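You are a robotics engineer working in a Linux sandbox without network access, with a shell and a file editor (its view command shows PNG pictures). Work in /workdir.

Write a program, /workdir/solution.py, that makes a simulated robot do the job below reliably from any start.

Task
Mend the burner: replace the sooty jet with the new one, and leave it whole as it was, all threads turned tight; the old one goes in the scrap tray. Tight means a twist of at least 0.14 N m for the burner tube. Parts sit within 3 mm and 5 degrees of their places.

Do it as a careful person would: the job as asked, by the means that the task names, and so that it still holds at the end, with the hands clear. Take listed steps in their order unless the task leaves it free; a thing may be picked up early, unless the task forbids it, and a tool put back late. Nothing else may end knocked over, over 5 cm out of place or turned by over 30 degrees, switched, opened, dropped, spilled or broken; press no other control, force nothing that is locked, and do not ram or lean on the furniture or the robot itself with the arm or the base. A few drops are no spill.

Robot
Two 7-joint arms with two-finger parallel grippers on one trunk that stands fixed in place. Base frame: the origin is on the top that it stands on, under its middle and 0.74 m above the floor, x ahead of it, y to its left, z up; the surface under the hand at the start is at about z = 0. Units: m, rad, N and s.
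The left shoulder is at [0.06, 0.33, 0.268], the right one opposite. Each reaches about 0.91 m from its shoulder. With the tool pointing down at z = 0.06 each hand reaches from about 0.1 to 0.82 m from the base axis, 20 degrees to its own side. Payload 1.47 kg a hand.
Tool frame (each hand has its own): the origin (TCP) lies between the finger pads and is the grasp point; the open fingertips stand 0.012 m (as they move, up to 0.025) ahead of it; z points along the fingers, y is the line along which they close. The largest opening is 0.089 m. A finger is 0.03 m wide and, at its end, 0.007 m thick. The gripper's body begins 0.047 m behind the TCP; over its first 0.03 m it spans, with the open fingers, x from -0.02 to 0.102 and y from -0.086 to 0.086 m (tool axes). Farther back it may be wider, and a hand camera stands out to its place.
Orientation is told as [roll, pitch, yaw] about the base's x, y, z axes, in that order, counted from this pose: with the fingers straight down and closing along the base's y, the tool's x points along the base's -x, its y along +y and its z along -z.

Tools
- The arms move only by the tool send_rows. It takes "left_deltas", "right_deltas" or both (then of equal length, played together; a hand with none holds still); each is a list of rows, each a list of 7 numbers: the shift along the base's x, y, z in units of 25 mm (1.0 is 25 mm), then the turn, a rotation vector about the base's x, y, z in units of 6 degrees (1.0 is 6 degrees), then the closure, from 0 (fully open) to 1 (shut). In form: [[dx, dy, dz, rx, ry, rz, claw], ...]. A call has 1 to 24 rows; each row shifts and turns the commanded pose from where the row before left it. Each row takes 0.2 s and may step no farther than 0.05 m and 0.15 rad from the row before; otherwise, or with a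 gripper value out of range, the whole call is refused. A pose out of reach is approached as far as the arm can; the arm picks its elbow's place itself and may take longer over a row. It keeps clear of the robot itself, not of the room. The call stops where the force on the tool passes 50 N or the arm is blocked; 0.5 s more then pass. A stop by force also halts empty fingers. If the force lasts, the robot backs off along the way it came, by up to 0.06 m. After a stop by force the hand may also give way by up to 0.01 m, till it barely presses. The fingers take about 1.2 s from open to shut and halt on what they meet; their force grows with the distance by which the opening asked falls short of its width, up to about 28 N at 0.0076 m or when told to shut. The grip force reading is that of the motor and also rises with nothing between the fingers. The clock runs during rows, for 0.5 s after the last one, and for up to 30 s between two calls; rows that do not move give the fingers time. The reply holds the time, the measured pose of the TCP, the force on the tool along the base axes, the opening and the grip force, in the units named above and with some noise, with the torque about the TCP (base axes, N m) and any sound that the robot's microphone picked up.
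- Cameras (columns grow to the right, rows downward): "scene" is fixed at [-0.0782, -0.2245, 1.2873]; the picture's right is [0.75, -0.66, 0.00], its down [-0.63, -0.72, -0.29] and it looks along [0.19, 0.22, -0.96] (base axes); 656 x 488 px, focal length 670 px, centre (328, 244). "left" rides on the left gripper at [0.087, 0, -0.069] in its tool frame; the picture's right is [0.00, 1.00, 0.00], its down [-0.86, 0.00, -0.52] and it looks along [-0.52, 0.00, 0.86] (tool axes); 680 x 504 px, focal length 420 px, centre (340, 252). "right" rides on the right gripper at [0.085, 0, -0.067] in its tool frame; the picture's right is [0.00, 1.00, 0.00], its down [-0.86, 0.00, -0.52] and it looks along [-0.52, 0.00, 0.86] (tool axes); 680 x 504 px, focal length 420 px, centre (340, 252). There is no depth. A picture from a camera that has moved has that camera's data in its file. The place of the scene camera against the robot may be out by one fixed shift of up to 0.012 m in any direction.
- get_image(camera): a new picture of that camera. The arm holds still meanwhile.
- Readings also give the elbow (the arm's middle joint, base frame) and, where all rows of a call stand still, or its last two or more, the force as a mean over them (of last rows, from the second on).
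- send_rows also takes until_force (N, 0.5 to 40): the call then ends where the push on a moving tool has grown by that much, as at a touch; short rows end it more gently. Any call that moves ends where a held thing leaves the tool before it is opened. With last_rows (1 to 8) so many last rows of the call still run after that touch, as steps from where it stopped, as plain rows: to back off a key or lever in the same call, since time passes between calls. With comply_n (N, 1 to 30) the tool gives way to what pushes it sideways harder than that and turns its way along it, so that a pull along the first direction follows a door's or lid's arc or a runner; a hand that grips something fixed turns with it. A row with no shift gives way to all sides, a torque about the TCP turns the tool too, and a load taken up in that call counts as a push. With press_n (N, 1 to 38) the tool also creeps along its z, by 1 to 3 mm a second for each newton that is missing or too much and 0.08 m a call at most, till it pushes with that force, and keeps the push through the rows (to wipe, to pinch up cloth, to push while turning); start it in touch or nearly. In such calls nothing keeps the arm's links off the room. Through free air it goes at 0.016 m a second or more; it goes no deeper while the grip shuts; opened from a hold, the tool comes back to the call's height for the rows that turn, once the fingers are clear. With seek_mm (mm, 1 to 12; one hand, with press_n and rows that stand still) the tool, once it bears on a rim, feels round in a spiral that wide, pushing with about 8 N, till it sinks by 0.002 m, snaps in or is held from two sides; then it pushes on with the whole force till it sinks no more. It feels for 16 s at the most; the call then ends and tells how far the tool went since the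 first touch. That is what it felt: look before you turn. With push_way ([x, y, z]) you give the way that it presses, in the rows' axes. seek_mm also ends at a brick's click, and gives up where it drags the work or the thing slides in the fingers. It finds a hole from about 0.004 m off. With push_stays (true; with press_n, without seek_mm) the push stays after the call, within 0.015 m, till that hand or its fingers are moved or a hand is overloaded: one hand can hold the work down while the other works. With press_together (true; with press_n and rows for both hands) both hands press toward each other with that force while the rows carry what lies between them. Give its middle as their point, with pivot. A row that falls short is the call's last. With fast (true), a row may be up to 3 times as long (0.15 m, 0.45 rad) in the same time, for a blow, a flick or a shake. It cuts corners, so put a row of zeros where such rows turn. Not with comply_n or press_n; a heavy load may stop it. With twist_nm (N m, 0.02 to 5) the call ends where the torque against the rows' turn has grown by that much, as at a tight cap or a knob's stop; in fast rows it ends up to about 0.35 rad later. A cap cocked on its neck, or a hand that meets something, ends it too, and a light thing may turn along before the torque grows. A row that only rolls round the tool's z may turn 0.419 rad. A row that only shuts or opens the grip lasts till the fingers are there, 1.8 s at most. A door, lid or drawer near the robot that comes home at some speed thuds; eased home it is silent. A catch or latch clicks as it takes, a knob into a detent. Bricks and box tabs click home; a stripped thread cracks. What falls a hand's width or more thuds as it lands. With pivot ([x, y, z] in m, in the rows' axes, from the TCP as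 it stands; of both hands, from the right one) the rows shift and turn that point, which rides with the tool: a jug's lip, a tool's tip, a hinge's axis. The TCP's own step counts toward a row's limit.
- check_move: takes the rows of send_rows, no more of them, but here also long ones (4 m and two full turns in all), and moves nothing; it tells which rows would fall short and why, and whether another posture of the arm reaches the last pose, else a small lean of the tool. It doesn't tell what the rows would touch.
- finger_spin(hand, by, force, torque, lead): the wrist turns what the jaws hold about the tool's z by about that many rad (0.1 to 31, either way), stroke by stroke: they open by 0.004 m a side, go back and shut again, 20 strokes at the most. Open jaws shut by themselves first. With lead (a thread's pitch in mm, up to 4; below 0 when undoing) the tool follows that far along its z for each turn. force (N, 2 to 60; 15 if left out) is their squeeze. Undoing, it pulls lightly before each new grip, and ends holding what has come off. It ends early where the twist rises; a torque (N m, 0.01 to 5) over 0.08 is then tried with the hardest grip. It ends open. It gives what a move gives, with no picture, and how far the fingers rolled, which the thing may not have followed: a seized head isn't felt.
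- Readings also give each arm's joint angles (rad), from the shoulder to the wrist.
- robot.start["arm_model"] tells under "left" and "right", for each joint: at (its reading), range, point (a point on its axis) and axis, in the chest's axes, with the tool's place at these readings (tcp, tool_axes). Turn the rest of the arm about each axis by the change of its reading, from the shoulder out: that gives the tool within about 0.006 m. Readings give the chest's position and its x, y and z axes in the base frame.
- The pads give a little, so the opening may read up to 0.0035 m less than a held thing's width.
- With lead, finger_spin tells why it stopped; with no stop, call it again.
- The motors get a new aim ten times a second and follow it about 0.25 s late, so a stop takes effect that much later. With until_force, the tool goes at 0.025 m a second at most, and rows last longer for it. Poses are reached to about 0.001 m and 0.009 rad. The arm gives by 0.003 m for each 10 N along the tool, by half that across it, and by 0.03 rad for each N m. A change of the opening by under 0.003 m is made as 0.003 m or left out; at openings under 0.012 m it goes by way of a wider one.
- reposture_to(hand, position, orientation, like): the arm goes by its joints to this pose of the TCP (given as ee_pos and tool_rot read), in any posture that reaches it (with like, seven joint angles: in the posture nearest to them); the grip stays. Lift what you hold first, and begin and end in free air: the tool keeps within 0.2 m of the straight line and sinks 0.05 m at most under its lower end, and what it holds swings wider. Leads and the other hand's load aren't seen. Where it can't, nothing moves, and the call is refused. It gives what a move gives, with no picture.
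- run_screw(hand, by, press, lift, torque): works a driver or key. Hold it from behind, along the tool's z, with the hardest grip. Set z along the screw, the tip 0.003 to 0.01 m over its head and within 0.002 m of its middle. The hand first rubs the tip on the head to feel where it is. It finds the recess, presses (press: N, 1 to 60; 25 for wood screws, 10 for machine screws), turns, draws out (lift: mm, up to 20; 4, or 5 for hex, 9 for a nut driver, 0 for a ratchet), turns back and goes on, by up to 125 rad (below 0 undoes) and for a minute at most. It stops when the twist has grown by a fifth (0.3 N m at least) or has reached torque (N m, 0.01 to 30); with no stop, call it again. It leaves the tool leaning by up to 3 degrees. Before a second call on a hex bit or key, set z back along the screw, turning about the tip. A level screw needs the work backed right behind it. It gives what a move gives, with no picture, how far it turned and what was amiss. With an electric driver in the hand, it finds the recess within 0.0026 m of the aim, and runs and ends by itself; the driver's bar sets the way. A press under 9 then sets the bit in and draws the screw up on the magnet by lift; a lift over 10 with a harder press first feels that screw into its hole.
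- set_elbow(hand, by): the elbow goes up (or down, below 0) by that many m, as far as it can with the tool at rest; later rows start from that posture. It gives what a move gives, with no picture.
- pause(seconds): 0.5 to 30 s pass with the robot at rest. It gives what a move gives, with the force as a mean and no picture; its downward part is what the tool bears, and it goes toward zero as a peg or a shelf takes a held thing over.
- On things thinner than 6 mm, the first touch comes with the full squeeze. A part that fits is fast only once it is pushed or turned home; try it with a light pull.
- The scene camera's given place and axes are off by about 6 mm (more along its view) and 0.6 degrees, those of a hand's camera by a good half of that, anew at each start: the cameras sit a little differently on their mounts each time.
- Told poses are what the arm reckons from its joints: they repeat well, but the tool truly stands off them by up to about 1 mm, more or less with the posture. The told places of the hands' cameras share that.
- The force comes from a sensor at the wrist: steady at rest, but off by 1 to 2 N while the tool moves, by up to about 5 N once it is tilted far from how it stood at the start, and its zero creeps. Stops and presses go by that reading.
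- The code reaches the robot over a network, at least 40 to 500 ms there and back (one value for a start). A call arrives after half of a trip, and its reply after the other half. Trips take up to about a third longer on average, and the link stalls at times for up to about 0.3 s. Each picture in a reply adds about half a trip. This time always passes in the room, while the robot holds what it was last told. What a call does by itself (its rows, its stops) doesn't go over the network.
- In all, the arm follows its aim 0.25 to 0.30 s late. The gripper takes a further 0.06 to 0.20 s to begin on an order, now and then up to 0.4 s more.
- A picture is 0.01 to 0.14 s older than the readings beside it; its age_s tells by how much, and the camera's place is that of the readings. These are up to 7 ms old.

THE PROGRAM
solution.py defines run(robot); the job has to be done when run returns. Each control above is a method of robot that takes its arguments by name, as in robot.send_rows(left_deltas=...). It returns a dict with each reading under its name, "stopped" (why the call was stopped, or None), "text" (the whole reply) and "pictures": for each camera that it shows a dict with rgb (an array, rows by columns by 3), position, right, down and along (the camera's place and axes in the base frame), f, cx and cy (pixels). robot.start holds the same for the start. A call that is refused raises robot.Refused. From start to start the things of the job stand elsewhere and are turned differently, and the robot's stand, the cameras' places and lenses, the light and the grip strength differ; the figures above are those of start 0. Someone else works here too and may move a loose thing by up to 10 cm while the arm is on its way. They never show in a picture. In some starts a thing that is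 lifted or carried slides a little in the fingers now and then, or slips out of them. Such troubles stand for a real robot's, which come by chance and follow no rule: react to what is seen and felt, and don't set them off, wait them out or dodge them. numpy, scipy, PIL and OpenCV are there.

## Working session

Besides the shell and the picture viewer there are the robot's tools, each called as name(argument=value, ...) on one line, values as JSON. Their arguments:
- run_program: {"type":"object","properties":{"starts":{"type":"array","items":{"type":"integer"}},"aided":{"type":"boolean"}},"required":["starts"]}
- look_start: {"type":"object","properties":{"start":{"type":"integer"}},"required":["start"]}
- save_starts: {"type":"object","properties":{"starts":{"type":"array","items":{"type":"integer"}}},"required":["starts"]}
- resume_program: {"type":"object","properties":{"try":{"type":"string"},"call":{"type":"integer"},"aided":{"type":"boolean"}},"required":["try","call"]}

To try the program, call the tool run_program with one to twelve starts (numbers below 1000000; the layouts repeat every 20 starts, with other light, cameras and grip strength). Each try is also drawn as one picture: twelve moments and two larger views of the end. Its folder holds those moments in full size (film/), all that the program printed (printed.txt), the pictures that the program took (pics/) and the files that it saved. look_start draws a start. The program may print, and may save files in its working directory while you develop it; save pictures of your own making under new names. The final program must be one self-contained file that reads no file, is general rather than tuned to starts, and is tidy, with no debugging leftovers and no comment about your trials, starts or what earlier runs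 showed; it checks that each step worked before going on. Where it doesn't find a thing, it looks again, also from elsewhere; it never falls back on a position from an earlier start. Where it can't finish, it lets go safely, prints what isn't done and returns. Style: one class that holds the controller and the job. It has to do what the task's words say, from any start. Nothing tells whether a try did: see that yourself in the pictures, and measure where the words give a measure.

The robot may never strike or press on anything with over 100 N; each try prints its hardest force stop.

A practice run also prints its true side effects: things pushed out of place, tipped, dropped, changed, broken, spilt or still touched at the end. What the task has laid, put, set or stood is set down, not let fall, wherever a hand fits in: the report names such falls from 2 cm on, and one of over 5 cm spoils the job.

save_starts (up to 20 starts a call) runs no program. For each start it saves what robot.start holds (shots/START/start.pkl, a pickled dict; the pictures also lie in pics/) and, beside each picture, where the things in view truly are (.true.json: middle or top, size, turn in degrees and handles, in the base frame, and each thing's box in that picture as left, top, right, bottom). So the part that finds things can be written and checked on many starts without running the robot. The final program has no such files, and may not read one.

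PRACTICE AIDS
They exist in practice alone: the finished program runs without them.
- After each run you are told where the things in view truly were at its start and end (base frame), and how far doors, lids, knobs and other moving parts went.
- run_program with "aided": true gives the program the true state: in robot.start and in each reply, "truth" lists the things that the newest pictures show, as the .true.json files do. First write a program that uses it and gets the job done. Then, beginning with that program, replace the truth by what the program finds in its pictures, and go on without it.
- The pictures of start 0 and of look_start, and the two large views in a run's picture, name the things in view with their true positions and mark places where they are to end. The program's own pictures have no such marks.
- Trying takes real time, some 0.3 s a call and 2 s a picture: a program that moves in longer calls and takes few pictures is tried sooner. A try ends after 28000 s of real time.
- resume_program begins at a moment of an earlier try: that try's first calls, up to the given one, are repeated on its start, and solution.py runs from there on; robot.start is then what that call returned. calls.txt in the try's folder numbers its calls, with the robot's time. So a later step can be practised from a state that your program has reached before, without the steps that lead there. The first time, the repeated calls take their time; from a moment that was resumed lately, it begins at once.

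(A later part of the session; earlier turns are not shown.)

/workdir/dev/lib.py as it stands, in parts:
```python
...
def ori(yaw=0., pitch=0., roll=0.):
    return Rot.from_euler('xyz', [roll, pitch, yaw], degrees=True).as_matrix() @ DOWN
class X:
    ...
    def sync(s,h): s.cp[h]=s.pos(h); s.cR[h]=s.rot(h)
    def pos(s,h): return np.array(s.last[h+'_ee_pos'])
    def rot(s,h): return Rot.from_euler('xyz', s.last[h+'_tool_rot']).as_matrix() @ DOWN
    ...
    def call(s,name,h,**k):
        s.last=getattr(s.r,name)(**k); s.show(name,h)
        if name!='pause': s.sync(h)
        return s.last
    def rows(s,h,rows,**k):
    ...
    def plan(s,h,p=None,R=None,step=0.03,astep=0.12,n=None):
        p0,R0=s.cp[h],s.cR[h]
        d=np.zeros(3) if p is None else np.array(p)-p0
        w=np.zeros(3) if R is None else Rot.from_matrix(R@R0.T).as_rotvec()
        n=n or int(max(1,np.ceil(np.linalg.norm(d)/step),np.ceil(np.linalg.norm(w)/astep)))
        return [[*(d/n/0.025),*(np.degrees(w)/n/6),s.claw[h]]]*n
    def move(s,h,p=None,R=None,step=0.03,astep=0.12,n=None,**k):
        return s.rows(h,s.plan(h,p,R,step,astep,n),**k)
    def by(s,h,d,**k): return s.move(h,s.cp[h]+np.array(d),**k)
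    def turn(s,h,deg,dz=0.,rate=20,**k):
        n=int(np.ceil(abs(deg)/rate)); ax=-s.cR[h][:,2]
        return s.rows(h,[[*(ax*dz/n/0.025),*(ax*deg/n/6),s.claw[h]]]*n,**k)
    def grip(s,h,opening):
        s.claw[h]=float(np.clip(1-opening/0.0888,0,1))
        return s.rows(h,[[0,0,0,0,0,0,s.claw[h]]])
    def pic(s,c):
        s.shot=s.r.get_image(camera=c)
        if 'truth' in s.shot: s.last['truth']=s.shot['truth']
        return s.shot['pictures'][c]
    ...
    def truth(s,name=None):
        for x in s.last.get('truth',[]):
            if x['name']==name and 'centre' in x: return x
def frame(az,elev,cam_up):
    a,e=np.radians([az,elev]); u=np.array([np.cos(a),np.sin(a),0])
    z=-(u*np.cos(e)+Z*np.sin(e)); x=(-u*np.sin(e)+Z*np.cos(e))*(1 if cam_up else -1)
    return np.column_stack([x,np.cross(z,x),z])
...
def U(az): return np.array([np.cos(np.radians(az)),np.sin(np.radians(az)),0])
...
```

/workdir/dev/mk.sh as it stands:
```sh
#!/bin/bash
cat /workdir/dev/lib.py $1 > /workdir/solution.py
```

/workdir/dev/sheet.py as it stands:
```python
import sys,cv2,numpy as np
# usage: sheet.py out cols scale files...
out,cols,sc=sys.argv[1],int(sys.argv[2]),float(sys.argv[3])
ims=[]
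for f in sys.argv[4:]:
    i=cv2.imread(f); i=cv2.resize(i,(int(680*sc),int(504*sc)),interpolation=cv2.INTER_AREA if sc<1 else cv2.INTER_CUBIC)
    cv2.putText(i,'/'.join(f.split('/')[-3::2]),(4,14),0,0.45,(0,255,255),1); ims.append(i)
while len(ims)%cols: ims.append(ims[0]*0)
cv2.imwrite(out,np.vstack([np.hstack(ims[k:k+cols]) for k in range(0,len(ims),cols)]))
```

resume_program(try="021_start16", call=14, aided=true)

```text
start 16: the program ran to its end; ended at 124 s after 59 calls; force stops 0; side effects: none; picture: runs/022_start16/film.png
truly, at the start (base frame, m): wind shield middle [0.335, 0.145, 0.109], turned -90.0 degrees; new jet middle [0.221, -0.048, 0.006], turned -104.0 degrees; burner tube middle [0.335, 0.145, 0.104], turned -90.0 degrees; scrap tray top [0.265, 0.305, 0.004], turned -90.0 degrees; burner leaflet middle [0.616, 0.111, 0.133], turned -90.0 degrees; small gas can middle [0.315, -0.135, 0.07], turned -90.0 degrees; scrap tray middle [0.265, 0.305, 0.009], turned -90.0 degrees; bench burner middle [0.335, 0.145, 0.038], turned -90.0 degrees
truly, at the end (base frame, m): new jet middle [0.221, -0.048, 0.006], turned -104.0 degrees; burner tube middle [0.334, 0.145, 0.109], turned -113.0 degrees; scrap tray top [0.265, 0.305, 0.004], turned -90.0 degrees; bench burner middle [0.334, 0.145, 0.038], turned -88.0 degrees; scrap tray middle [0.265, 0.305, 0.009], turned -90.0 degrees; burner leaflet middle [0.616, 0.111, 0.133], turned -90.0 degrees
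5], 42.0, 0)]
turned 47.9 [334.1 146.  142.3] [ 0.2 -0.1 14.4] [0.8, 3.4, 0.0] 0.04 0.0289 [([0.333, 0.146, 0.038], -87.0, 0), ([0.333, 0.146, 0.106], 174.0, 0)]
open 53.9 [334.3 145.  142.3] [ -0.1  -0.1 109.9] [0.3, 0.3, 0.1] 0.01 0.0395 [([0.333, 0.146, 0.038], -87.0, 0), ([0.333, 0.146, 0.105], 174.0, 0)]
   relax [-4.0, -4.5, 8.9]
   relax [-1.8, -1.7, 7.8]
   relax [-1.6, -1.7, 7.8]
   relax [-1.6, -1.7, 7.7]
press 65.0 [333.1 145.7 140.4] [ -0.1  -0.2 110. ] [-1.6, -1.7, 7.7] 0.04 0.0283 [([0.333, 0.146, 0.038], -87.0, 0), ([0.333, 0.146, 0.105], 174.0, 0)]
{'comply_n': 2, 'press_n': 10}
turned 68.1 [333.2 146.9 140.9] [   0.    -0.1 -117.7] [-2.1, 0.6, 11.2] -0.03 0.0283 [([0.333, 0.146, 0.038], -87.0, 0), ([0.333, 0.146, 0.106], -54.0, 0)]
turned 71.1 [332.2 146.5 141.9] [ 0.1 -0.2 14.2] [-3.1, -0.8, 11.4] -0.02 0.0283 [([0.333, 0.146, 0.038], -87.0, 0), ([0.333, 0.146, 0.106], 78.0, 0)]
open 77.3 [332.6 144.  135.3] [ -0.6   0.2 110. ] [0.4, 0.4, 0.2] 0.01 0.0403 [([0.333, 0.146, 0.038], -87.0, 0), ([0.333, 0.146, 0.107], 78.0, 0)]
   relax [-3.7, -4.3, 10.4]
   relax [-2.1, -2.3, 9.5]
   relax [-2.0, -2.2, 9.5]
   relax [-1.2, 0.8, 8.4]
press 88.6 [333.2 145.5 139.9] [ -0.1  -0.3 110.2] [-1.2, 0.8, 8.4] 0.03 0.0283 [([0.333, 0.146, 0.038], -87.0, 0), ([0.333, 0.146, 0.107], 78.0, 0)]
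{'press_n': 10}
turned 91.6 [333.5 147.2 140.8] [  -0.3    0.7 -117.9] [-0.7, 2.2, 10.4] -0.01 0.0283 [([0.333, 0.146, 0.038], -87.0, 0), ([0.333, 0.146, 0.107], -150.0, 0)]
turned 94.6 [332.2 146.3 141.3] [ 0.8 -1.2 14.1] [-2.8, -1.1, 10.7] -0.02 0.0283 [([0.333, 0.146, 0.038], -87.0, 0), ([0.333, 0.146, 0.108], -17.0, 0)]
open 100.8 [333.5 143.5 134.4] [ -1.4  -0.5 110. ] [0.5, 0.2, 0.2] 0.02 0.0403 [([0.333, 0.146, 0.038], -87.0, 0), ([0.333, 0.146, 0.108], -17.0, 0)]
   relax [-2.9, -2.6, 9.6]
   relax [-2.9, -2.6, 9.6]
   relax [-0.7, 0.7, 6.9]
press 110.5 [333.7 145.4 140.6] [ -0.2  -0.2 110.4] [-0.7, 0.7, 6.9] 0.04 0.0289 [([0.333, 0.146, 0.038], -87.0, 0), ([0.333, 0.146, 0.108], -17.0, 0)]
{'comply_n': 3}
turned 113.5 [333.8 146.6 141.5] [  -0.1    0.3 -118. ] [1.9, 3.0, 2.4] -0.02 0.0289 [([0.334, 0.145, 0.038], -88.0, 0), ([0.334, 0.145, 0.108], 115.0, 0)]
turned 116.5 [332.5 145.6 142.2] [ 0.2 -0.1 14.2] [-1.9, -3.0, 4.5] -0.03 0.0289 [([0.334, 0.145, 0.038], -88.0, 0), ([0.334, 0.145, 0.109], -113.0, 0)]
open 122.7 [333.1 145.7 139.9] [ -0.3  -0.4 110.1] [0.3, 0.2, 0.2] 0.01 0.0403 [([0.334, 0.145, 0.038], -88.0, 0), ([0.334, 0.145, 0.109], -113.0, 0)]
```

```bash
cd /workdir; tail -1 runs/022_start16/calls.txt; cat > dev/e13.py <<'EOF'
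def run(robot):
    x=X(robot); x.quiet=True
    B=np.array([0.334,0.145,0]); h='right'; kw=dict(comply_n=2,press_n=10)
    def tell(tag):
        x.pic(h); l=x.last; print(tag,(x.pos(h)*1000).round(1),np.degrees(l['right_tool_rot']).round(1),l['right_wrist_force'],l['right_ft_torque'][2],[(t['centre'],t['yaw'],t['tilt']) for t in (x.truth('bench burner'),x.truth('burner tube')) if t])
    still=[[0,0,0,0,0,0,1]]
    x.move(h,B+0.144*Z,ori(-250)); x.grip(h,0); x.rows(h,still*5,**kw); tell('press')
    for k in range(3): x.turn(h,88,rate=22,**kw); tell('turned')
    x.by(h,[0,0,0.012],step=0.003); tell('pull')
    if x.last['right_wrist_force'][2]<-2.5: return
    x.sync(h); x.move(h,B+0.19*Z,ori(14)); tell('up')
    x.move(h,B+0.16*Z+[0.001,0.001,0]); x.move(h,B+0.135*Z+[0.001,0.001,0],step=0.003,until_force=3); tell('down')
    for i in range(7):
        x.rows(h,still*4,**kw); tell('press')
        x.turn(h,-264,rate=15,twist_nm=0.08,**kw); tell('turned')
        if x.last['stopped']: break
        x.grip(h,0.04); x.turn(h,264,rate=22); x.sync(h); x.move(h,B+0.142*Z,ori(14)); x.grip(h,0)
    x.call('pause',h,seconds=0.5); tell('rest')
    for i in range(3):
        x.turn(h,-3,**kw); x.call('pause',h,seconds=0.5); tell('more')
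        if x.last['right_ft_torque'][2]>0.25: break
EOF
dev/mk.sh dev/e13.py
```

```text
73 123.1 s get_image
```

resume_program(try="022_start16", call=72, aided=true)

```text
start 16: the program ran to its end; ended at 231 s after 64 calls; force stops 0; side effects: bn tube is still touched; picture: runs/023_start16/film.png
truly, at the start (base frame, m): wind shield middle [0.335, 0.145, 0.109], turned -90.0 degrees; new jet middle [0.221, -0.048, 0.006], turned -104.0 degrees; burner tube middle [0.335, 0.145, 0.104], turned -90.0 degrees; scrap tray top [0.265, 0.305, 0.004], turned -90.0 degrees; burner leaflet middle [0.616, 0.111, 0.133], turned -90.0 degrees; small gas can middle [0.315, -0.135, 0.07], turned -90.0 degrees; scrap tray middle [0.265, 0.305, 0.009], turned -90.0 degrees; bench burner middle [0.335, 0.145, 0.038], turned -90.0 degrees
truly, at the end (base frame, m): wind shield middle [0.366, -0.005, 0.051], turned -90.0 degrees; new jet middle [0.221, -0.048, 0.006], turned -104.0 degrees; burner tube middle [0.334, 0.145, 0.104], turned 157.0 degrees; scrap tray top [0.265, 0.305, 0.004], turned -90.0 degrees; bench burner middle [0.334, 0.145, 0.038], turned -88.0 degrees; scrap tray middle [0.265, 0.305, 0.009], turned -90.0 degrees; burner leaflet middle [0.616, 0.111, 0.133], turned -90.0 degrees; small gas can middle [0.315, -0.135, 0.07], turned -90.0 degrees
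4, 0.6, -0.3] T=[0.0, 0.12, 0.01] op=28.3 gf=27.5 stopped in row 6 (right hand): the force on the tool changed by as much as was asked; the commanded pose now lies on the row's line, as far along as the tool got
down [334.7 145.2 151.5] [-0.1 -0.1 14. ] [-0.4, 0.6, -0.3] 0.01 [([0.334, 0.145, 0.038], -88.0, 0), ([0.335, 0.145, 0.116], 150.0, 0)]
press [334.1 145.3 145.2] [-0.3 -0.1 14.3] [-3.8, -3.7, 7.0] 0.05 [([0.334, 0.144, 0.038], -88.0, 0), ([0.335, 0.145, 0.109], 150.0, 0)]
turned [334.5 144.3 143.1] [  0.   -0.3 110.1] [-1.5, -2.0, 7.6] 0.05 [([0.334, 0.144, 0.038], -88.0, 0), ([0.334, 0.144, 0.108], -114.0, 0)]
press [334.2 144.6 142.2] [-0.2  0.3 13.9] [0.9, 1.1, 7.8] 0.01 [([0.334, 0.144, 0.038], -88.0, 0), ([0.334, 0.144, 0.108], -114.0, 0)]
turned [334.6 144.4 140.7] [  0.    0.2 109.8] [-0.4, -0.1, 8.9] 0.04 [([0.334, 0.144, 0.038], -88.0, 0), ([0.335, 0.144, 0.107], -18.0, 0)]
press [334.1 144.7 141.3] [ 0.1  0.1 13.7] [0.5, -0.2, 7.9] 0.02 [([0.334, 0.144, 0.038], -88.0, 0), ([0.334, 0.144, 0.107], -18.0, 0)]
turned [334.5 144.4 139.7] [ -0.2  -0.2 109.6] [-0.2, -1.1, 8.3] 0.04 [([0.335, 0.144, 0.038], -88.0, 0), ([0.335, 0.144, 0.106], 78.0, 0)]
press [334.1 144.6 142. ] [-0.1 -0.6 13.8] [0.4, 0.5, 7.3] 0.02 [([0.335, 0.144, 0.038], -88.0, 0), ([0.335, 0.144, 0.106], 78.0, 0)]
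turned [334.2 144.5 140.2] [ -0.5   0.4 109.8] [0.7, -2.0, 10.6] 0.08 [([0.335, 0.144, 0.038], -88.0, 0), ([0.334, 0.144, 0.104], 174.0, 0)]
press [334.  144.9 141.4] [-0.1 -0.2 13.8] [0.4, -0.5, 9.7] 0.03 [([0.335, 0.144, 0.038], -88.0, 0), ([0.334, 0.144, 0.104], 174.0, 0)]
[rows] t=217.2 r p=[333.9 144.9 141.4] r=[-0.1 -0.2  4.5] F=[-0.3, 0.0, 1.0] T=[-0.04, 0.01, -0.14] op=28.9 gf=28.1 stopped in row 2 (right hand): the torque grew by the amount asked; the commanded pose is now the measured one
turned [333.9 144.9 141.4] [-0.1 -0.2  4.5] [-0.3, 0.0, 1.0] -0.14 [([0.334, 0.144, 0.038], -87.0, 0), ([0.334, 0.144, 0.104], 165.0, 0)]
rest [333.9 144.9 141.4] [-0.1 -0.2  4.5] [-0.7, -0.2, 0.7] -0.11 [([0.334, 0.144, 0.038], -87.0, 0), ([0.334, 0.144, 0.104], 165.0, 0)]
more [333.9 145.1 141.4] [-0.2 -0.2  2.1] [-1.9, -4.1, 8.1] 0.17 [([0.334, 0.144, 0.038], -87.0, 0), ([0.334, 0.145, 0.104], 163.0, 0)]
more [333.8 145.1 141.3] [-0.1 -0.3 -0.7] [-1.3, -1.0, 8.1] 0.18 [([0.334, 0.145, 0.038], -87.0, 0), ([0.334, 0.145, 0.104], 160.0, 0)]
more [333.8 145.1 141.3] [ 0.  -0.4 -3.7] [-1.4, -1.7, 9.9] 0.2 [([0.334, 0.145, 0.038], -87.0, 0), ([0.334, 0.145, 0.104], 157.0, 0)]
```

```bash
cd /workdir; head -7 runs/023_start16/printed.txt | cut -c1-200; sed -n '73,90p' runs/023_start16/calls.txt | tr '\n' ';';  tail -1 runs/023_start16/calls.txt; cat > dev/e13.py <<'EOF'
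def run(robot):
    x=X(robot); x.quiet=True
    B=np.array([0.334,0.145,0]); h='right'; kw=dict(comply_n=2,press_n=10)
    def tell(tag):
        x.pic(h); l=x.last; print(tag,np.degrees(l['right_tool_rot']).round(1)[2],l['right_wrist_force'],l['right_ft_torque'][2],[(t['centre'][2],t['yaw']) for t in (x.truth('bench burner'),x.truth('burner tube')) if t])
    for i in range(12):
        x.turn(h,-5,**kw); tell('more')
EOF
dev/mk.sh dev/e13.py
```

```text
press [333.8 145.5 144.2] [  0.    0.1 110.2] [0.5, 0.1, 8.6] 0.01 [([0.334, 0.145, 0.038], -88.0, 0), ([0.334, 0.145, 0.109], -113.0, 0)]
turned [333.8 146.2 144.3] [   0.1    0.3 -161.8] [0.3, -1.0, 11.6] 0.0 [([0.334, 0.145, 0.038], -88.0, 0), ([0.334, 0.146, 0.109], -25.0, 0)]
turned [333.2 146.4 144.7] [  0.5   0.1 -73.8] [-1.0, -1.3, 10.8] -0.01 [([0.334, 0.145, 0.038], -88.0, 0), ([0.334, 0.146, 0.109], 63.0, 0)]
turned [333.  146.1 144.8] [ 0.2 -0.5 14. ] [0.0, -1.3, 11.5] -0.01 [([0.334, 0.145, 0.038], -88.0, 0), ([0.334, 0.146, 0.109], 150.0, 0)]
pull [332.8 144.6 149.1] [ 0.4 -0.5 14.1] [0.4, 2.0, -1.5] 0.01 [([0.334, 0.145, 0.038], -88.0, 0), ([0.334, 0.144, 0.113], 150.0, 0)]
up [334.8 143.8 191.3] [-0.2 -0.2 14. ] [0.2, 0.3, -1.0] 0.01 [([0.334, 0.145, 0.038], -88.0, 0), ([0.334, 0.144, 0.155], 150.0, 0)]
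[rows] t=144.7 r p=[334.7 145.2 151.5] r=[-0.1 -0.1 14. ] F=[-0.4, 0.6, -0.3] T=[0.0, 0.12, 0.01] op=28.3 gf=27.5 stopped in row 6 (right hand): the force on the tool changed by as much as was asked; 
73 123.9 s send_rows;74 125.8 s send_rows;75 127.8 s send_rows;76 128.2 s get_image;77 130.4 s send_rows;78 130.8 s get_image;79 132.9 s send_rows;80 133.4 s get_image;81 135.6 s send_rows;82 136.0 s get_image;83 138.3 s send_rows;84 138.7 s get_image;85 140.4 s send_rows;86 140.9 s get_image;87 142.6 s send_rows;88 144.7 s send_rows;89 145.1 s get_image;90 147.2 s send_rows;136 230.1 s get_image
```

resume_program(try="023_start16", call=136, aided=true)

```text
start 16: the program ran to its end; ended at 254 s after 24 calls; force stops 0; side effects: bn tube is still touched; picture: runs/024_start16/film.png
truly, at the start (base frame, m): wind shield middle [0.335, 0.145, 0.109], turned -90.0 degrees; new jet middle [0.221, -0.048, 0.006], turned -104.0 degrees; burner tube middle [0.335, 0.145, 0.104], turned -90.0 degrees; scrap tray top [0.265, 0.305, 0.004], turned -90.0 degrees; burner leaflet middle [0.616, 0.111, 0.133], turned -90.0 degrees; small gas can middle [0.315, -0.135, 0.07], turned -90.0 degrees; scrap tray middle [0.265, 0.305, 0.009], turned -90.0 degrees; bench burner middle [0.335, 0.145, 0.038], turned -90.0 degrees
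truly, at the end (base frame, m): wind shield middle [0.366, -0.005, 0.051], turned -90.0 degrees; new jet middle [0.221, -0.048, 0.006], turned -104.0 degrees; burner tube middle [0.334, 0.145, 0.104], turned 149.0 degrees; scrap tray top [0.265, 0.305, 0.004], turned -90.0 degrees; bench burner middle [0.334, 0.145, 0.038], turned -88.0 degrees; scrap tray middle [0.265, 0.305, 0.009], turned -90.0 degrees; burner leaflet middle [0.616, 0.111, 0.133], turned -90.0 degrees; small gas can middle [0.315, -0.135, 0.07], turned -90.0 degrees
more -8.5 [-1.7, -2.5, 9.8] 0.24 [(0.038, -88.0), (0.104, 152.0)]
more -13.4 [-1.3, -1.6, 10.4] 0.29 [(0.038, -88.0), (0.104, 150.0)]
more -18.6 [0.3, 1.3, 6.9] 0.28 [(0.038, -88.0), (0.104, 150.0)]
more -23.2 [0.3, 0.0, 9.0] 0.39 [(0.038, -88.0), (0.104, 150.0)]
more -28.6 [-1.3, -2.0, 9.7] 0.31 [(0.038, -88.0), (0.104, 150.0)]
more -33.7 [0.3, 1.0, 7.3] 0.3 [(0.038, -88.0), (0.104, 150.0)]
more -38.4 [0.5, 0.3, 8.4] 0.33 [(0.038, -88.0), (0.104, 150.0)]
more -43.1 [0.0, 0.4, 8.1] 0.43 [(0.038, -88.0), (0.104, 150.0)]
more -48.6 [-0.2, 0.1, 8.8] 0.34 [(0.038, -88.0), (0.104, 149.0)]
more -53.5 [0.5, 1.0, 8.2] 0.27 [(0.038, -88.0), (0.104, 149.0)]
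more -58.7 [-0.2, -0.9, 10.3] 0.36 [(0.038, -88.0), (0.104, 149.0)]
more -63.6 [0.5, 0.0, 9.1] 0.4 [(0.038, -88.0), (0.104, 149.0)]
```

```bash
cd /workdir; cat > dev/e14.py <<'EOF'
def run(robot):
    x=X(robot); x.quiet=True
    B=np.array([0.334,0.145,0]); h,g='right','left'
    S=np.array([0.21,0.16,0])
    x.move(h,S+0.19*Z); x.move(h,S+0.085*Z); x.move(h,S+0.07*Z,step=0.003,until_force=3); x.grip(h,0.05); x.move(h,S+0.2*Z); x.grip(h,0.024)
    x.move(h,B+0.18*Z,ori(-90)); x.turn(h,-180)
    x.move(g,[0.30,0.33,0.25],ori(-90))
    R=frame(90,48,False); tcp=lambda C:C-R@np.array([0.015,0,0.017]); C=B+[0,0.008,0.040]
    x.move(g,tcp(C+[0,0.05,0.06]),R); x.move(g,tcp(C+[0,0.015,0.018]),R); x.move(g,tcp(C),R,step=0.005,until_force=4); x.grip(g,0); print(x.last['left_joint angles'])
    W=frame(-90,78,False); p=B+0.080*Z-W[:,2]*0.0245
    x.move(h,p+0.04*Z,W); x.pic(h); x.move(h,p,W,step=0.01,until_force=5); x.grip(h,0); x.by(h,[0,0,0.03],step=0.004); print(x.last['right_opening'])
    x.move(h,B+0.17*Z)
    x.grip(g,0.0888); x.by(g,-x.cR[g][:,2]*0.06); x.move(g,[0.3,0.45,0.3],ori(-90))
    T=np.array([0.265,0.305,0])
    x.move(h,T+0.17*Z,ori(-225)); x.move(h,T+0.055*Z); x.move(h,T+0.03*Z,step=0.003,until_force=3); x.grip(h,0.026); x.move(h,T+0.2*Z)
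    J=np.array([0.221,-0.048,0.006]); az=150
    x.move(h,J+0.2*Z,ori(az)); R=frame(az,45,True)
    corner=J*[1,1,0]+U(az)*0.003+0.001*Z; p=corner-R@np.array([-0.015,0,0.025])
    print(robot.check_move(right_deltas=x.plan(h,p,R,n=6))['text'][:300])
    x.move(h,p+0.03*Z,R); x.pic(h); print(x.last['right_joint angles']); x.pic('scene'); x.tell('new jet','sooty jet','bench burner')
EOF
dev/mk.sh dev/e14.py
```

```text
(no output)
```

resume_program(try="023_start16", call=85, aided=true)

```text
start 16: the program ran to its end; ended at 206 s after 32 calls; force stops 0; side effects: none; picture: runs/025_start16/film.png
truly, at the start (base frame, m): wind shield middle [0.335, 0.145, 0.109], turned -90.0 degrees; new jet middle [0.221, -0.048, 0.006], turned -104.0 degrees; burner tube middle [0.335, 0.145, 0.104], turned -90.0 degrees; scrap tray top [0.265, 0.305, 0.004], turned -90.0 degrees; burner leaflet middle [0.616, 0.111, 0.133], turned -90.0 degrees; small gas can middle [0.315, -0.135, 0.07], turned -90.0 degrees; scrap tray middle [0.265, 0.305, 0.009], turned -90.0 degrees; bench burner middle [0.335, 0.145, 0.038], turned -90.0 degrees
truly, at the end (base frame, m): wind shield middle [0.366, -0.005, 0.051], turned -90.0 degrees; new jet middle [0.221, -0.048, 0.006], turned -104.0 degrees; burner tube middle [0.21, 0.159, 0.04], turned 150.0 degrees; sooty jet middle [0.239, 0.317, 0.01], turned -164.0 degrees; scrap tray top [0.265, 0.305, 0.004], turned -90.0 degrees; small gas can middle [0.315, -0.135, 0.07], turned -90.0 degrees; thumbtack middle [0.245, -0.215, 0.016], turned -90.0 degrees; bench burner middle [0.334, 0.145, 0.038], turned -88.0 degrees; scrap tray middle [0.265, 0.305, 0.009], turned -90.0 degrees; burner leaflet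 middle [0.616, 0.111, 0.133], turned -90.0 degrees
[rows] t=146.3 r p=[209.5 160.5  76.1] r=[-0.2 -0.2 14. ] F=[0.2, 0.0, 0.2] T=[-0.02, 0.02, 0.01] op=28.3 gf=28.0 stopped in row 5 (right hand): the force on the tool changed by as much as was asked; the commanded pose now lies on the row's line, as far along as the tool got
[0.899, -0.133, -0.656, 2.822, 1.274, 0.663, 0.672]
[rows] t=180.2 r p=[334.5 140.3 134.4] r=[ -0.2 -11.8  90. ] F=[0.6, 0.3, 0.0] T=[-0.03, 0.09, 0.03] op=13.5 gf=28.1 heard: pop
0.0135
[rows] t=194.5 r p=[265.  305.9  43. ] r=[ -0.3   0.2 135.1] F=[0.5, 0.5, 1.1] T=[0.0, 0.06, 0.01] op=12.0 gf=27.4 stopped in row 6 (right hand): the force on the tool changed by as much as was asked; the commanded pose now lies on the row's line, as far along as the tool got
every row is in reach
[0.695, 0.211, 0.803, 2.505, -0.923, 1.164, 2.728]
    TRUE new jet [0.221, -0.048, 0.006] yaw -104.0 tilt 90 ; sooty jet [0.239, 0.317, 0.01] yaw -164.0 tilt 90 ; bench burner [0.334, 0.145, 0.038] yaw -88.0 tilt 0
```

```bash
cd /workdir; tail -1 runs/025_start16/calls.txt; cat > dev/e15.py <<'EOF'
def run(robot):
    x=X(robot); x.quiet=False
    B=np.array([0.334,0.145,0]); h,g='right','left'
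    J=np.array([0.221,-0.048,0.006]); az=150; R=frame(az,45,True)
    corner=J*[1,1,0]+U(az)*0.002+0.001*Z; p=corner-R@np.array([-0.015,0,0.025])
    x.move(h,p+0.008*Z,R); x.move(h,p-0.004*Z,R,step=0.002,until_force=2); x.by(h,[0,0,0.001]); x.pic(h)
    x.grip(h,0); x.pic(h); x.tell('new jet')
    x.by(h,[0,0,0.05]); x.pic(h); x.tell('new jet')
    off=x.rot(h).T@(np.array(x.truth('new jet')['centre'])-x.pos(h)); print('off',off)
    x.quiet=True
    x.move(h,[0.25,0.05,0.15],ori(150))
    R=frame(-60,45,False)
    for a in (-90,-60,-45,180):
        R=frame(a,45,False); print(a,robot.check_move(right_deltas=x.plan(h,B+0.11*Z-R@off,R,n=6))['text'][:200])
    R=frame(-80,45,False)
    x.move(h,B+0.11*Z-R@off,R); x.pic(h); x.tell('new jet','bench burner'); print(x.last['right_joint angles'])
    x.move(g,B+[-0.09,0.11,0.17],frame(135,55,False)); x.pic(g); x.pic('scene')
EOF
dev/mk.sh dev/e15.py
```

```text
117 205.7 s get_image
```

resume_program(try="025_start16", call=116, aided=true)

```text
start 16: the program ran to its end; ended at 228 s after 18 calls; force stops 0; side effects: bn jet is still touched; bn guard is still touched; picture: runs/026_start16/film.png
truly, at the start (base frame, m): wind shield middle [0.335, 0.145, 0.109], turned -90.0 degrees; new jet middle [0.221, -0.048, 0.006], turned -104.0 degrees; burner tube middle [0.335, 0.145, 0.104], turned -90.0 degrees; scrap tray top [0.265, 0.305, 0.004], turned -90.0 degrees; burner leaflet middle [0.616, 0.111, 0.133], turned -90.0 degrees; small gas can middle [0.315, -0.135, 0.07], turned -90.0 degrees; scrap tray middle [0.265, 0.305, 0.009], turned -90.0 degrees; bench burner middle [0.335, 0.145, 0.038], turned -90.0 degrees
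truly, at the end (base frame, m): wind shield middle [0.365, -0.003, 0.052], turned -92.0 degrees; new jet middle [0.334, 0.146, 0.113], turned -79.0 degrees; burner tube middle [0.21, 0.159, 0.04], turned 149.0 degrees; sooty jet middle [0.244, 0.315, 0.01], turned -144.0 degrees; scrap tray top [0.265, 0.305, 0.004], turned -90.0 degrees; bench burner middle [0.334, 0.145, 0.038], turned -88.0 degrees; scrap tray middle [0.265, 0.305, 0.009], turned -90.0 degrees; small gas can middle [0.315, -0.135, 0.07], turned -90.0 degrees; burner leaflet middle [0.616, 0.111, 0.133], turned -90.0 degrees; thumbtack middle [0.245, -0.215, 0.016], turned -90.0 degrees; thumbtack middle [0.245, -0.255, 0.016], turned -90.0 degrees; thumbtack middle [0.245, -0.295, 0.016], turned -90.0 degrees
[rows] t=206.4 r p=[212.7 -42.8  37.5] r=[ -0.2  45.  149.7] F=[0.2, 0.5, 0.2] T=[-0.01, 0.01, -0.03] op=26.5 gf=0.0 
[rows] t=208.9 r p=[212.7 -43.   27.8] r=[ -0.2  45.1 149.7] F=[0.3, 0.2, 0.8] T=[0.01, 0.04, -0.02] op=26.5 gf=0.1 stopped in row 7 (right hand): the force on the tool changed by as much as was asked; the commanded pose now lies on the row's line, as far along as the tool got
[rows] t=210.2 r p=[212.7 -43.2  29. ] r=[ -0.2  45.1 149.6] F=[0.5, 0.2, 0.0] T=[0.0, 0.03, -0.04] op=26.5 gf=0.1 
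[rows] t=212.8 r p=[212.6 -43.2  29. ] r=[ -0.2  45.1 149.7] F=[0.6, 0.1, 0.1] T=[-0.01, 0.04, -0.04] op=13.5 gf=27.8 
    TRUE new jet [0.221, -0.048, 0.006] yaw 71.0 tilt 90
[rows] t=214.9 r p=[212.8 -43.9  78.3] r=[ -0.2  45.1 149.6] F=[0.5, 0.1, 0.0] T=[0.02, 0.03, -0.02] op=13.5 gf=27.9 
    TRUE new jet [0.221, -0.048, 0.056] yaw 72.0 tilt 90
off [-0.0093 -0.0005  0.0222]
-90 every row is in reach
-60 every row is in reach
-45 every row is in reach
180 right hand would fall short: row 5, 6 (row 5: the arm would meet the robot's body; short by 0.013 m and 0.279 rad; another posture of the arm reaches the last pose)
    TRUE new jet [0.334, 0.146, 0.113] yaw -79.0 tilt 1 ; bench burner [0.334, 0.145, 0.038] yaw -88.0 tilt 0
[0.365, 0.225, 0.56, 2.29, 1.339, 0.45, 1.091]
[rows] t=226.7 l p=[251.8 283.8 188.7] r=[  2.2 -29.9 -52.7] F=[0.1, -0.3, 0.3] T=[0.07, 0.04, 0.0] op=88.4 gf=0.1 left hand out of reach, approached as far as the arm can: row 8 (row 8: the arm would meet the robot's body; short by 0.009 m and 0.035 rad)
```

```bash
cd /workdir; python dev/sheet.py dev/a.png 3 0.8 runs/026_start16/pics/*.png; tail -12 runs/026_start16/calls.txt | tr '\n' ';'
```

```text
123 214.9 s send_rows;124 215.3 s get_image;125 218.1 s send_rows;126 218.6 s check_move;127 219.1 s check_move;128 219.5 s check_move;129 220.1 s check_move;130 223.1 s send_rows;131 223.6 s get_image;132 226.7 s send_rows;133 227.2 s get_image;134 227.8 s get_image;
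```

View /workdir/dev/a.png

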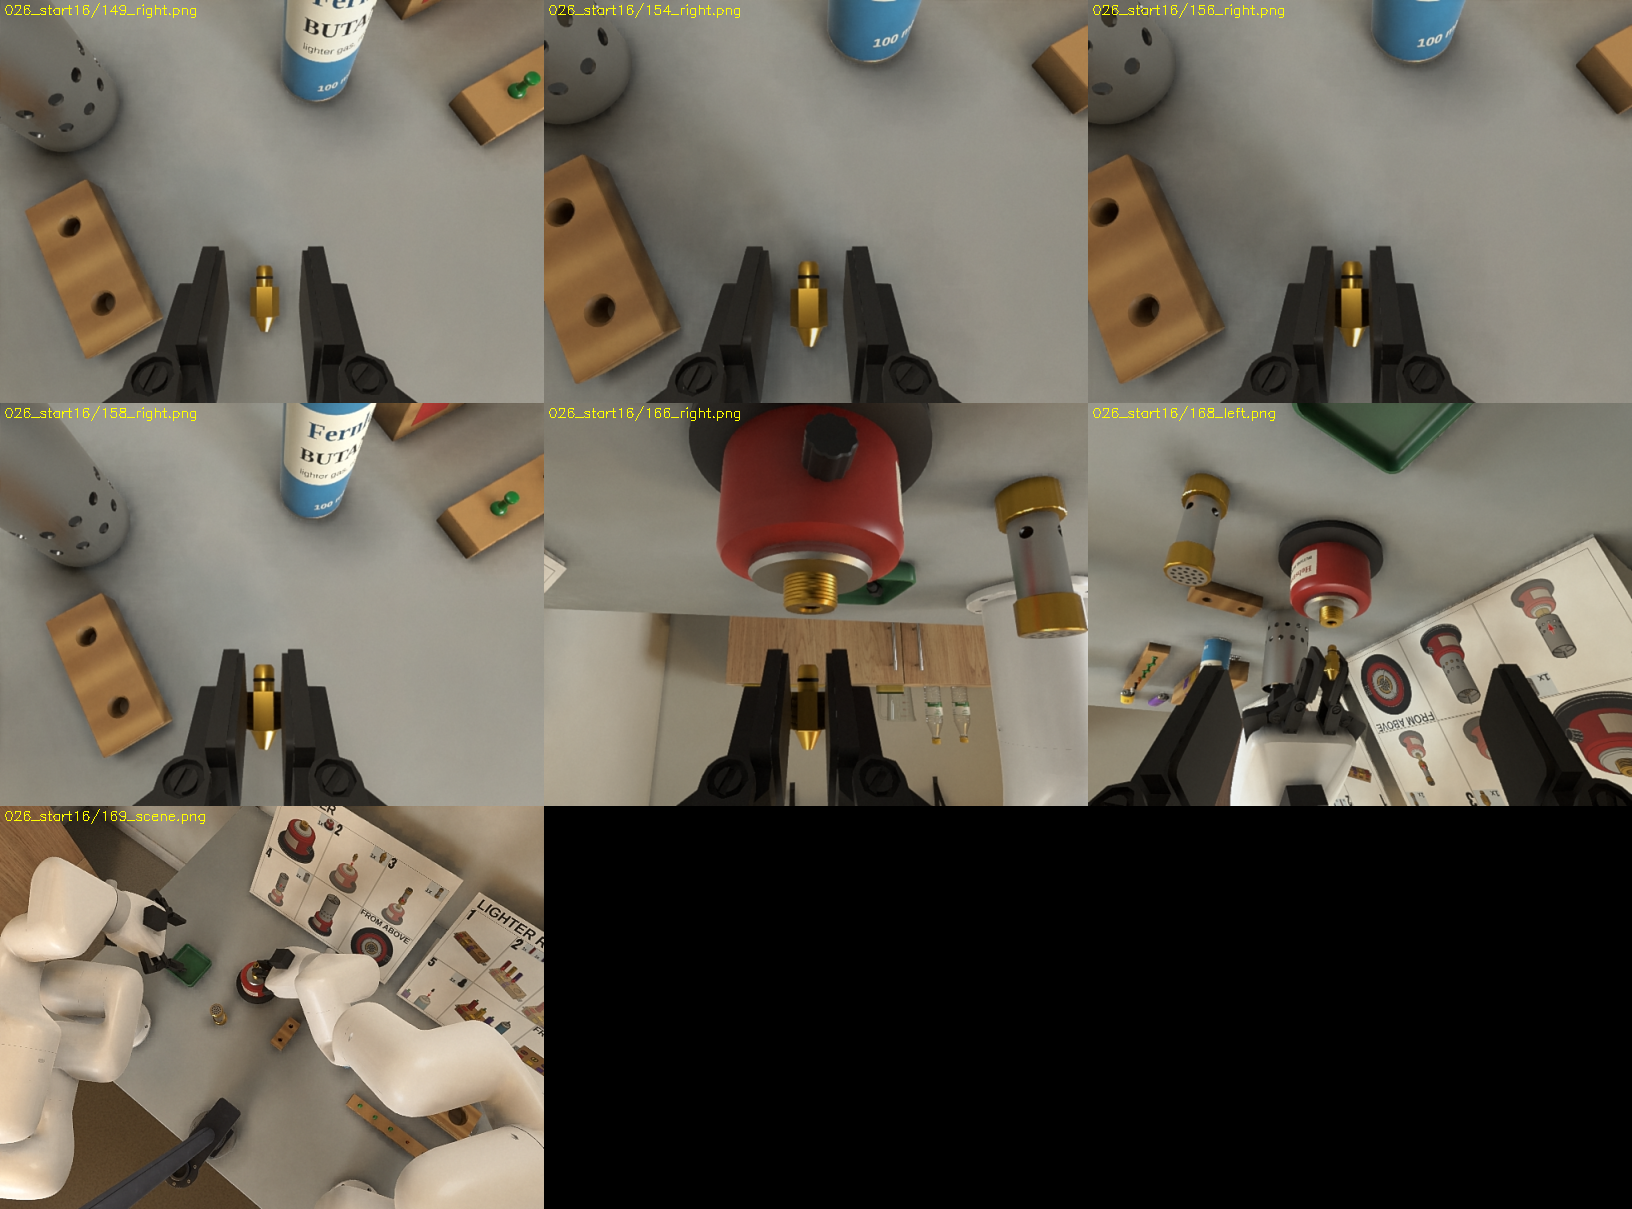

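```bash
cd /workdir; cat > dev/e15.py <<'EOF'
def run(robot):
    x=X(robot); x.quiet=True
    B=np.array([0.334,0.145,0]); h,g='right','left'
    off=np.array([-0.0093,-0.0005,0.0222])
    def tell(tag):
        x.pic(h); l=x.last; print(tag,((x.pos(h)+x.rot(h)@off-B)*1000).round(1),l['right_wrist_force'],l['right_opening'],[(t['centre'],t['yaw'],t['tilt']) for t in (x.truth('bench burner'),x.truth('new jet')) if t])
    R=frame(-35,45,False)
    x.move(h,B+0.15*Z-R@off,R); x.move(h,B+0.098*Z-R@off+[0.0015,0,0],R); tell('over'); print(x.last['right_joint angles'])
    x.move(h,B+0.078*Z-R@off+[0.0015,0,0],R,step=0.002,until_force=3); tell('touch')
    for f in (4,8,12,16):
        x.rows(h,[[0,0,0,0,0,0,1]]*6,press_n=f,push_way=[0,0,-1],comply_n=1.5); tell('press %d'%f)
    x.grip(h,0.026); tell('open'); x.sync(h); x.by(h,[0,0,0.04]); tell('up')
EOF
dev/mk.sh dev/e15.py
```

```text
(no output)
```

resume_program(try="026_start16", call=125, aided=true)

```text
start 16: the program ran to its end; ended at 243 s after 17 calls; force stops 0; side effects: none; picture: runs/027_start16/film.png
truly, at the start (base frame, m): wind shield middle [0.335, 0.145, 0.109], turned -90.0 degrees; new jet middle [0.221, -0.048, 0.006], turned -104.0 degrees; burner tube middle [0.335, 0.145, 0.104], turned -90.0 degrees; scrap tray top [0.265, 0.305, 0.004], turned -90.0 degrees; burner leaflet middle [0.616, 0.111, 0.133], turned -90.0 degrees; small gas can middle [0.315, -0.135, 0.07], turned -90.0 degrees; scrap tray middle [0.265, 0.305, 0.009], turned -90.0 degrees; bench burner middle [0.335, 0.145, 0.038], turned -90.0 degrees
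truly, at the end (base frame, m): wind shield middle [0.366, -0.005, 0.051], turned -90.0 degrees; new jet middle [0.334, 0.145, 0.086], turned -3.0 degrees; burner tube middle [0.21, 0.159, 0.04], turned 149.0 degrees; sooty jet middle [0.244, 0.315, 0.01], turned -144.0 degrees; scrap tray top [0.265, 0.305, 0.004], turned -90.0 degrees; bench burner middle [0.334, 0.145, 0.038], turned -88.0 degrees; scrap tray middle [0.265, 0.305, 0.009], turned -90.0 degrees; burner leaflet middle [0.616, 0.111, 0.133], turned -90.0 degrees; small gas can middle [0.315, -0.135, 0.07], turned -90.0 degrees
over [ 2.  -0.3 97.3] [-0.2, 0.0, 0.3] 0.0125 [([0.334, 0.145, 0.038], -88.0, 0), ([0.334, 0.145, 0.098], -3.0, 2)]
[0.328, 0.599, 0.48, 1.789, 0.579, 1.07, 1.019]
[rows] t=225.3 r p=[354.  131.5  96.8] r=[  0.4 -44.9 144.7] F=[-0.3, 0.0, 0.3] T=[-0.01, -0.02, 0.01] op=12.0 gf=27.6 stopped in row 8 (right hand): the force on the tool changed by as much as was asked; the commanded pose now lies on the row's line, as far along as the tool got
touch [ 2.  -0.4 87.6] [-0.3, 0.0, 0.3] 0.012 [([0.334, 0.145, 0.038], -88.0, 0), ([0.334, 0.145, 0.089], -3.0, 1)]
press 4 [ 2.  -0.4 86.4] [-0.5, -0.6, 4.8] 0.012 [([0.334, 0.145, 0.038], -88.0, 0), ([0.334, 0.145, 0.088], -3.0, 1)]
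press 8 [ 2.3 -0.5 85.3] [0.1, -0.2, 7.0] 0.012 [([0.334, 0.145, 0.038], -88.0, 0), ([0.334, 0.145, 0.086], -4.0, 1)]
press 12 [ 2.3 -0.6 85.1] [0.2, 1.4, 9.8] 0.012 [([0.334, 0.145, 0.038], -88.0, 0), ([0.334, 0.145, 0.086], -4.0, 1)]
press 16 [ 2.3 -0.7 84.9] [-0.6, -0.2, 14.5] 0.012 [([0.334, 0.145, 0.038], -88.0, 0), ([0.334, 0.145, 0.086], -3.0, 1)]
open [ 2.2 -0.8 84.8] [-0.2, 0.0, 0.4] 0.026 [([0.334, 0.145, 0.038], -88.0, 0), ([0.334, 0.145, 0.086], -3.0, 1)]
up [  1.1  -2.5 117.2] [-0.2, 0.0, 0.6] 0.026 [([0.334, 0.145, 0.038], -88.0, 0), ([0.334, 0.145, 0.086], -3.0, 1)]
```

```bash
cd /workdir; tail -1 runs/027_start16/calls.txt; cat > dev/e15.py <<'EOF'
def run(robot):
    x=X(robot); x.quiet=True
    B=np.array([0.334,0.145,0]); h,g='right','left'
    def tell(tag):
        x.pic(h); l=x.last; print(tag,((x.pos(h)-B)*1000).round(1),l['right_wrist_force'],l['right_opening'],[(t['centre'],t['yaw'],t['tilt']) for t in (x.truth('bench burner'),x.truth('new jet')) if t])
    x.move(h,B+0.15*Z,ori(145)); x.grip(h,0); tell('over')
    x.move(h,B+0.132*Z); x.move(h,B+0.115*Z,step=0.002,until_force=2); tell('touch')
    for f in (4,8,12,16,22):
        x.rows(h,[[0,0,0,0,0,0,1]]*6,press_n=f,comply_n=2); tell('press %d'%f)
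    x.by(h,[0,0,0.04]); tell('up')
EOF
dev/mk.sh dev/e15.py
```

```text
142 242.2 s get_image
```

resume_program(try="027_start16", call=141, aided=true)

```text
start 16: the program ran to its end; ended at 268 s after 18 calls; force stops 0; side effects: none; picture: runs/028_start16/film.png
truly, at the start (base frame, m): wind shield middle [0.335, 0.145, 0.109], turned -90.0 degrees; new jet middle [0.221, -0.048, 0.006], turned -104.0 degrees; burner tube middle [0.335, 0.145, 0.104], turned -90.0 degrees; scrap tray top [0.265, 0.305, 0.004], turned -90.0 degrees; burner leaflet middle [0.616, 0.111, 0.133], turned -90.0 degrees; small gas can middle [0.315, -0.135, 0.07], turned -90.0 degrees; scrap tray middle [0.265, 0.305, 0.009], turned -90.0 degrees; bench burner middle [0.335, 0.145, 0.038], turned -90.0 degrees
truly, at the end (base frame, m): wind shield middle [0.366, -0.005, 0.051], turned -90.0 degrees; new jet middle [0.334, 0.146, 0.086], turned -3.0 degrees; burner tube middle [0.21, 0.159, 0.04], turned 149.0 degrees; sooty jet middle [0.244, 0.315, 0.01], turned -144.0 degrees; scrap tray top [0.265, 0.305, 0.004], turned -90.0 degrees; bench burner middle [0.334, 0.145, 0.038], turned -88.0 degrees; scrap tray middle [0.265, 0.305, 0.009], turned -90.0 degrees; burner leaflet middle [0.616, 0.111, 0.133], turned -90.0 degrees; small gas can middle [0.315, -0.135, 0.07], turned -90.0 degrees
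over [  0.5   1.  150.2] [0.2, 0.2, 0.4] 0.0 [([0.334, 0.145, 0.038], -88.0, 0), ([0.334, 0.145, 0.086], -3.0, 1)]
[rows] t=250.4 r p=[334.8 145.6 124.8] r=[  0.1  -0.3 144.8] F=[0.2, -0.2, 0.8] T=[-0.03, 0.03, 0.01] op=0.0 gf=22.2 stopped in row 7 (right hand): the force on the tool changed by as much as was asked; the commanded pose now lies on the row's line, as far along as the tool got
touch [  0.8   0.6 124.8] [0.2, -0.2, 0.8] 0.0 [([0.334, 0.145, 0.038], -88.0, 0), ([0.334, 0.145, 0.086], -3.0, 2)]
press 4 [  0.7   1.5 124.7] [0.6, 0.1, 3.4] 0.0 [([0.334, 0.145, 0.038], -88.0, 0), ([0.334, 0.146, 0.086], -3.0, 2)]
press 8 [  1.8   2.2 124.4] [0.2, 0.3, 8.5] 0.0 [([0.334, 0.145, 0.038], -88.0, 0), ([0.335, 0.146, 0.086], -3.0, 5)]
press 12 [  1.3   2.9 124. ] [0.3, -0.1, 11.5] 0.0 [([0.334, 0.145, 0.038], -88.0, 0), ([0.335, 0.146, 0.086], -3.0, 6)]
press 16 [  1.4   3.5 124. ] [-1.0, -1.4, 16.1] 0.0 [([0.334, 0.145, 0.038], -88.0, 0), ([0.335, 0.147, 0.086], -3.0, 7)]
press 22 [  1.7   3.9 123.9] [-0.5, 0.0, 21.0] 0.0 [([0.334, 0.145, 0.038], -88.0, 0), ([0.335, 0.147, 0.086], -3.0, 9)]
up [ -0.9  -1.3 149. ] [-0.3, 0.4, 0.1] 0.0 [([0.334, 0.145, 0.038], -88.0, 0), ([0.334, 0.146, 0.086], -3.0, 4)]
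```

```bash
cd /workdir; cat > dev/e15.py <<'EOF'
def run(robot):
    x=X(robot); x.quiet=True
    B=np.array([0.334,0.145,0]); h,g='right','left'
    def tell(tag):
        x.pic(h); l=x.last; print(tag,((x.pos(h)-B)*1000).round(1),l['right_wrist_force'],l['right_opening'],[(t['centre'],t['yaw'],t['tilt']) for t in (x.truth('bench burner'),x.truth('new jet')) if t])
    x.move(h,B+0.15*Z,ori(145)); tell('over')
    x.move(h,B+0.109*Z,step=0.005,until_force=3); x.grip(h,0); tell('shut')
    for f in (8,14,18,22,26,30):
        x.rows(h,[[0,0,0,0,0,0,1]]*8,press_n=f,comply_n=2); tell('press %d'%f)
        if x.truth('new jet')['centre'][2]<0.082: break
    x.grip(h,0.026); x.sync(h); x.by(h,[0,0,0.04]); tell('up')
EOF
dev/mk.sh dev/e15.py
```

```text
(no output)
```

resume_program(try="027_start16", call=141, aided=true)

```text
start 16: the program ran to its end; ended at 265 s after 14 calls; force stops 0; side effects: none; picture: runs/029_start16/film.png
truly, at the start (base frame, m): wind shield middle [0.335, 0.145, 0.109], turned -90.0 degrees; new jet middle [0.221, -0.048, 0.006], turned -104.0 degrees; burner tube middle [0.335, 0.145, 0.104], turned -90.0 degrees; scrap tray top [0.265, 0.305, 0.004], turned -90.0 degrees; burner leaflet middle [0.616, 0.111, 0.133], turned -90.0 degrees; small gas can middle [0.315, -0.135, 0.07], turned -90.0 degrees; scrap tray middle [0.265, 0.305, 0.009], turned -90.0 degrees; bench burner middle [0.335, 0.145, 0.038], turned -90.0 degrees
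truly, at the end (base frame, m): wind shield middle [0.366, -0.005, 0.051], turned -90.0 degrees; new jet middle [0.334, 0.145, 0.081], turned -5.0 degrees; burner tube middle [0.21, 0.159, 0.04], turned 149.0 degrees; sooty jet middle [0.244, 0.315, 0.01], turned -144.0 degrees; scrap tray top [0.265, 0.305, 0.004], turned -90.0 degrees; bench burner middle [0.334, 0.145, 0.038], turned -88.0 degrees; scrap tray middle [0.265, 0.305, 0.009], turned -90.0 degrees; burner leaflet middle [0.616, 0.111, 0.133], turned -90.0 degrees; small gas can middle [0.315, -0.135, 0.07], turned -90.0 degrees
over [  0.3   1.2 150.5] [0.1, 0.2, 0.4] 0.026 [([0.334, 0.145, 0.038], -88.0, 0), ([0.334, 0.145, 0.086], -3.0, 1)]
shut [ -0.1   0.4 108.5] [-0.1, 0.4, 0.6] 0.012 [([0.334, 0.145, 0.038], -88.0, 0), ([0.334, 0.145, 0.086], -5.0, 1)]
press 8 [ -0.2   0.3 108. ] [-1.3, -1.4, 8.5] 0.012 [([0.334, 0.145, 0.038], -88.0, 0), ([0.334, 0.145, 0.086], -5.0, 1)]
press 14 [ -0.3   0.5 107. ] [-0.4, -1.3, 13.0] 0.012 [([0.334, 0.145, 0.038], -88.0, 0), ([0.334, 0.145, 0.085], -5.0, 1)]
[rows] t=259.7 r p=[333.4 145.5 102.7] r=[ -0.4  -0.1 144.9] F=[0.6, 0.4, 16.4] T=[-0.09, 0.07, 0.01] op=12.0 gf=27.7 heard: snap
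press 18 [ -0.6   0.5 102.7] [0.6, 0.4, 16.4] 0.012 [([0.334, 0.145, 0.038], -88.0, 0), ([0.334, 0.145, 0.081], -5.0, 0)]
up [ -3.1  -5.1 131.1] [0.3, 0.3, 0.2] 0.026 [([0.334, 0.145, 0.038], -88.0, 0), ([0.334, 0.145, 0.081], -5.0, 0)]
```

```bash
cd /workdir; cat > dev/d1.py <<'EOF'
import pickle
def wrap(a): return (a+180)%360-180
BASE={'left':np.array([0.06,0.33]),'right':np.array([0.06,-0.33])}
def radial(h,p): d=np.array(p[:2])-BASE[h]; return np.degrees(np.arctan2(d[1],d[0]))
def go(x,h,p,yaw,tilt=0):
    R0=x.cR[h]; p0=x.cp[h]; y0=np.degrees(np.arctan2(-R0[0,1],R0[1,1])); t0=np.degrees(np.arcsin(R0[2,0]))
    q7=np.degrees(x.last[h+'_joint angles'][6])*(1 if h=='left' else -1)
    rho0=q7+wrap(y0-radial(h,p0)-180-q7); rho1=wrap(yaw-radial(h,p)-180)
    dy=rho1-rho0+wrap(radial(h,p)-radial(h,p0))
    n=int(np.ceil(max(np.linalg.norm(p-p0)/0.04,np.hypot(dy,tilt-t0)/8,1)))
    rows=[]; R=R0
    for k in range(1,n+1):
        Rk=ori(y0+dy*k/n,t0+(tilt-t0)*k/n); rows.append([*((p-p0)/n/0.025),*(np.degrees(Rot.from_matrix(Rk@R.T).as_rotvec())/6),x.claw[h]]); R=Rk
    x.rows(h,rows)
def run(robot):
    x=X(robot); x.quiet=True; h='right'; data=[]
    def snap(tag):
        c=dict(x.pic(h)); c['rgb']=cv2.imencode('.png',c['rgb'])[1]; data.append(dict(tag=tag,cam=c,truth=x.last['truth'],pos=x.pos(h),rot=x.rot(h),opening=x.last['right_opening']))
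    B=np.array(x.truth('bench burner')['centre'])*[1,1,0]
    for g in ('left','right'): x.move(g,x.cp[g]*[1,1,0]+0.36*Z)
    go(x,'left',np.array([0.25,0.58,0.33]),-127)
    for p,yaw in [((0.28,-0.10,0.33),-20),((0.33,0.08,0.33),-20),((0.28,0.25,0.33),-20),((0.17,0.12,0.33),-110),((0.2,-0.05,0.33),-110)]:
        go(x,h,np.array(p),yaw,20); snap('survey')
    r=radial(h,B)
    for rho,z in ((135,0.2),(45,0.27),(-45,0.2),(-135,0.27)):
        go(x,h,B+z*Z,r+180+rho); snap('cal')
    go(x,h,B+0.2*Z,180); x.move(h,B+0.135*Z); x.grip(h,0); snap('held'); x.move(h,B+0.235*Z); snap('held')
    J=np.array(x.truth('new jet')['centre'])*[1,1,0] if x.truth('new jet') else B*0
    T=[np.array(t['centre'])*[1,1,0] for d in data for t in d['truth'] if t['name'] in('new jet','scrap tray') and 'centre' in t]
    S=max([B+[-0.13,0.02,0],B+[0.03,-0.15,0],B+[0.03,0.14,0]],key=lambda s:min(np.linalg.norm(s-t) for t in T))
    x.move(h,S+0.235*Z); x.move(h,S+0.1*Z); x.move(h,S+0.07*Z,step=0.003,until_force=3); x.grip(h,0.08); x.move(h,S+0.15*Z); snap('parked'); x.move(h,S+0.2*Z)
    go(x,h,B+0.2*Z,-90); snap('tube'); go(x,h,B+0.17*Z,0); snap('tube')
    pickle.dump(data,open('data.pkl','wb'))
EOF
dev/mk.sh dev/d1.py
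```

```text
(no output)
```

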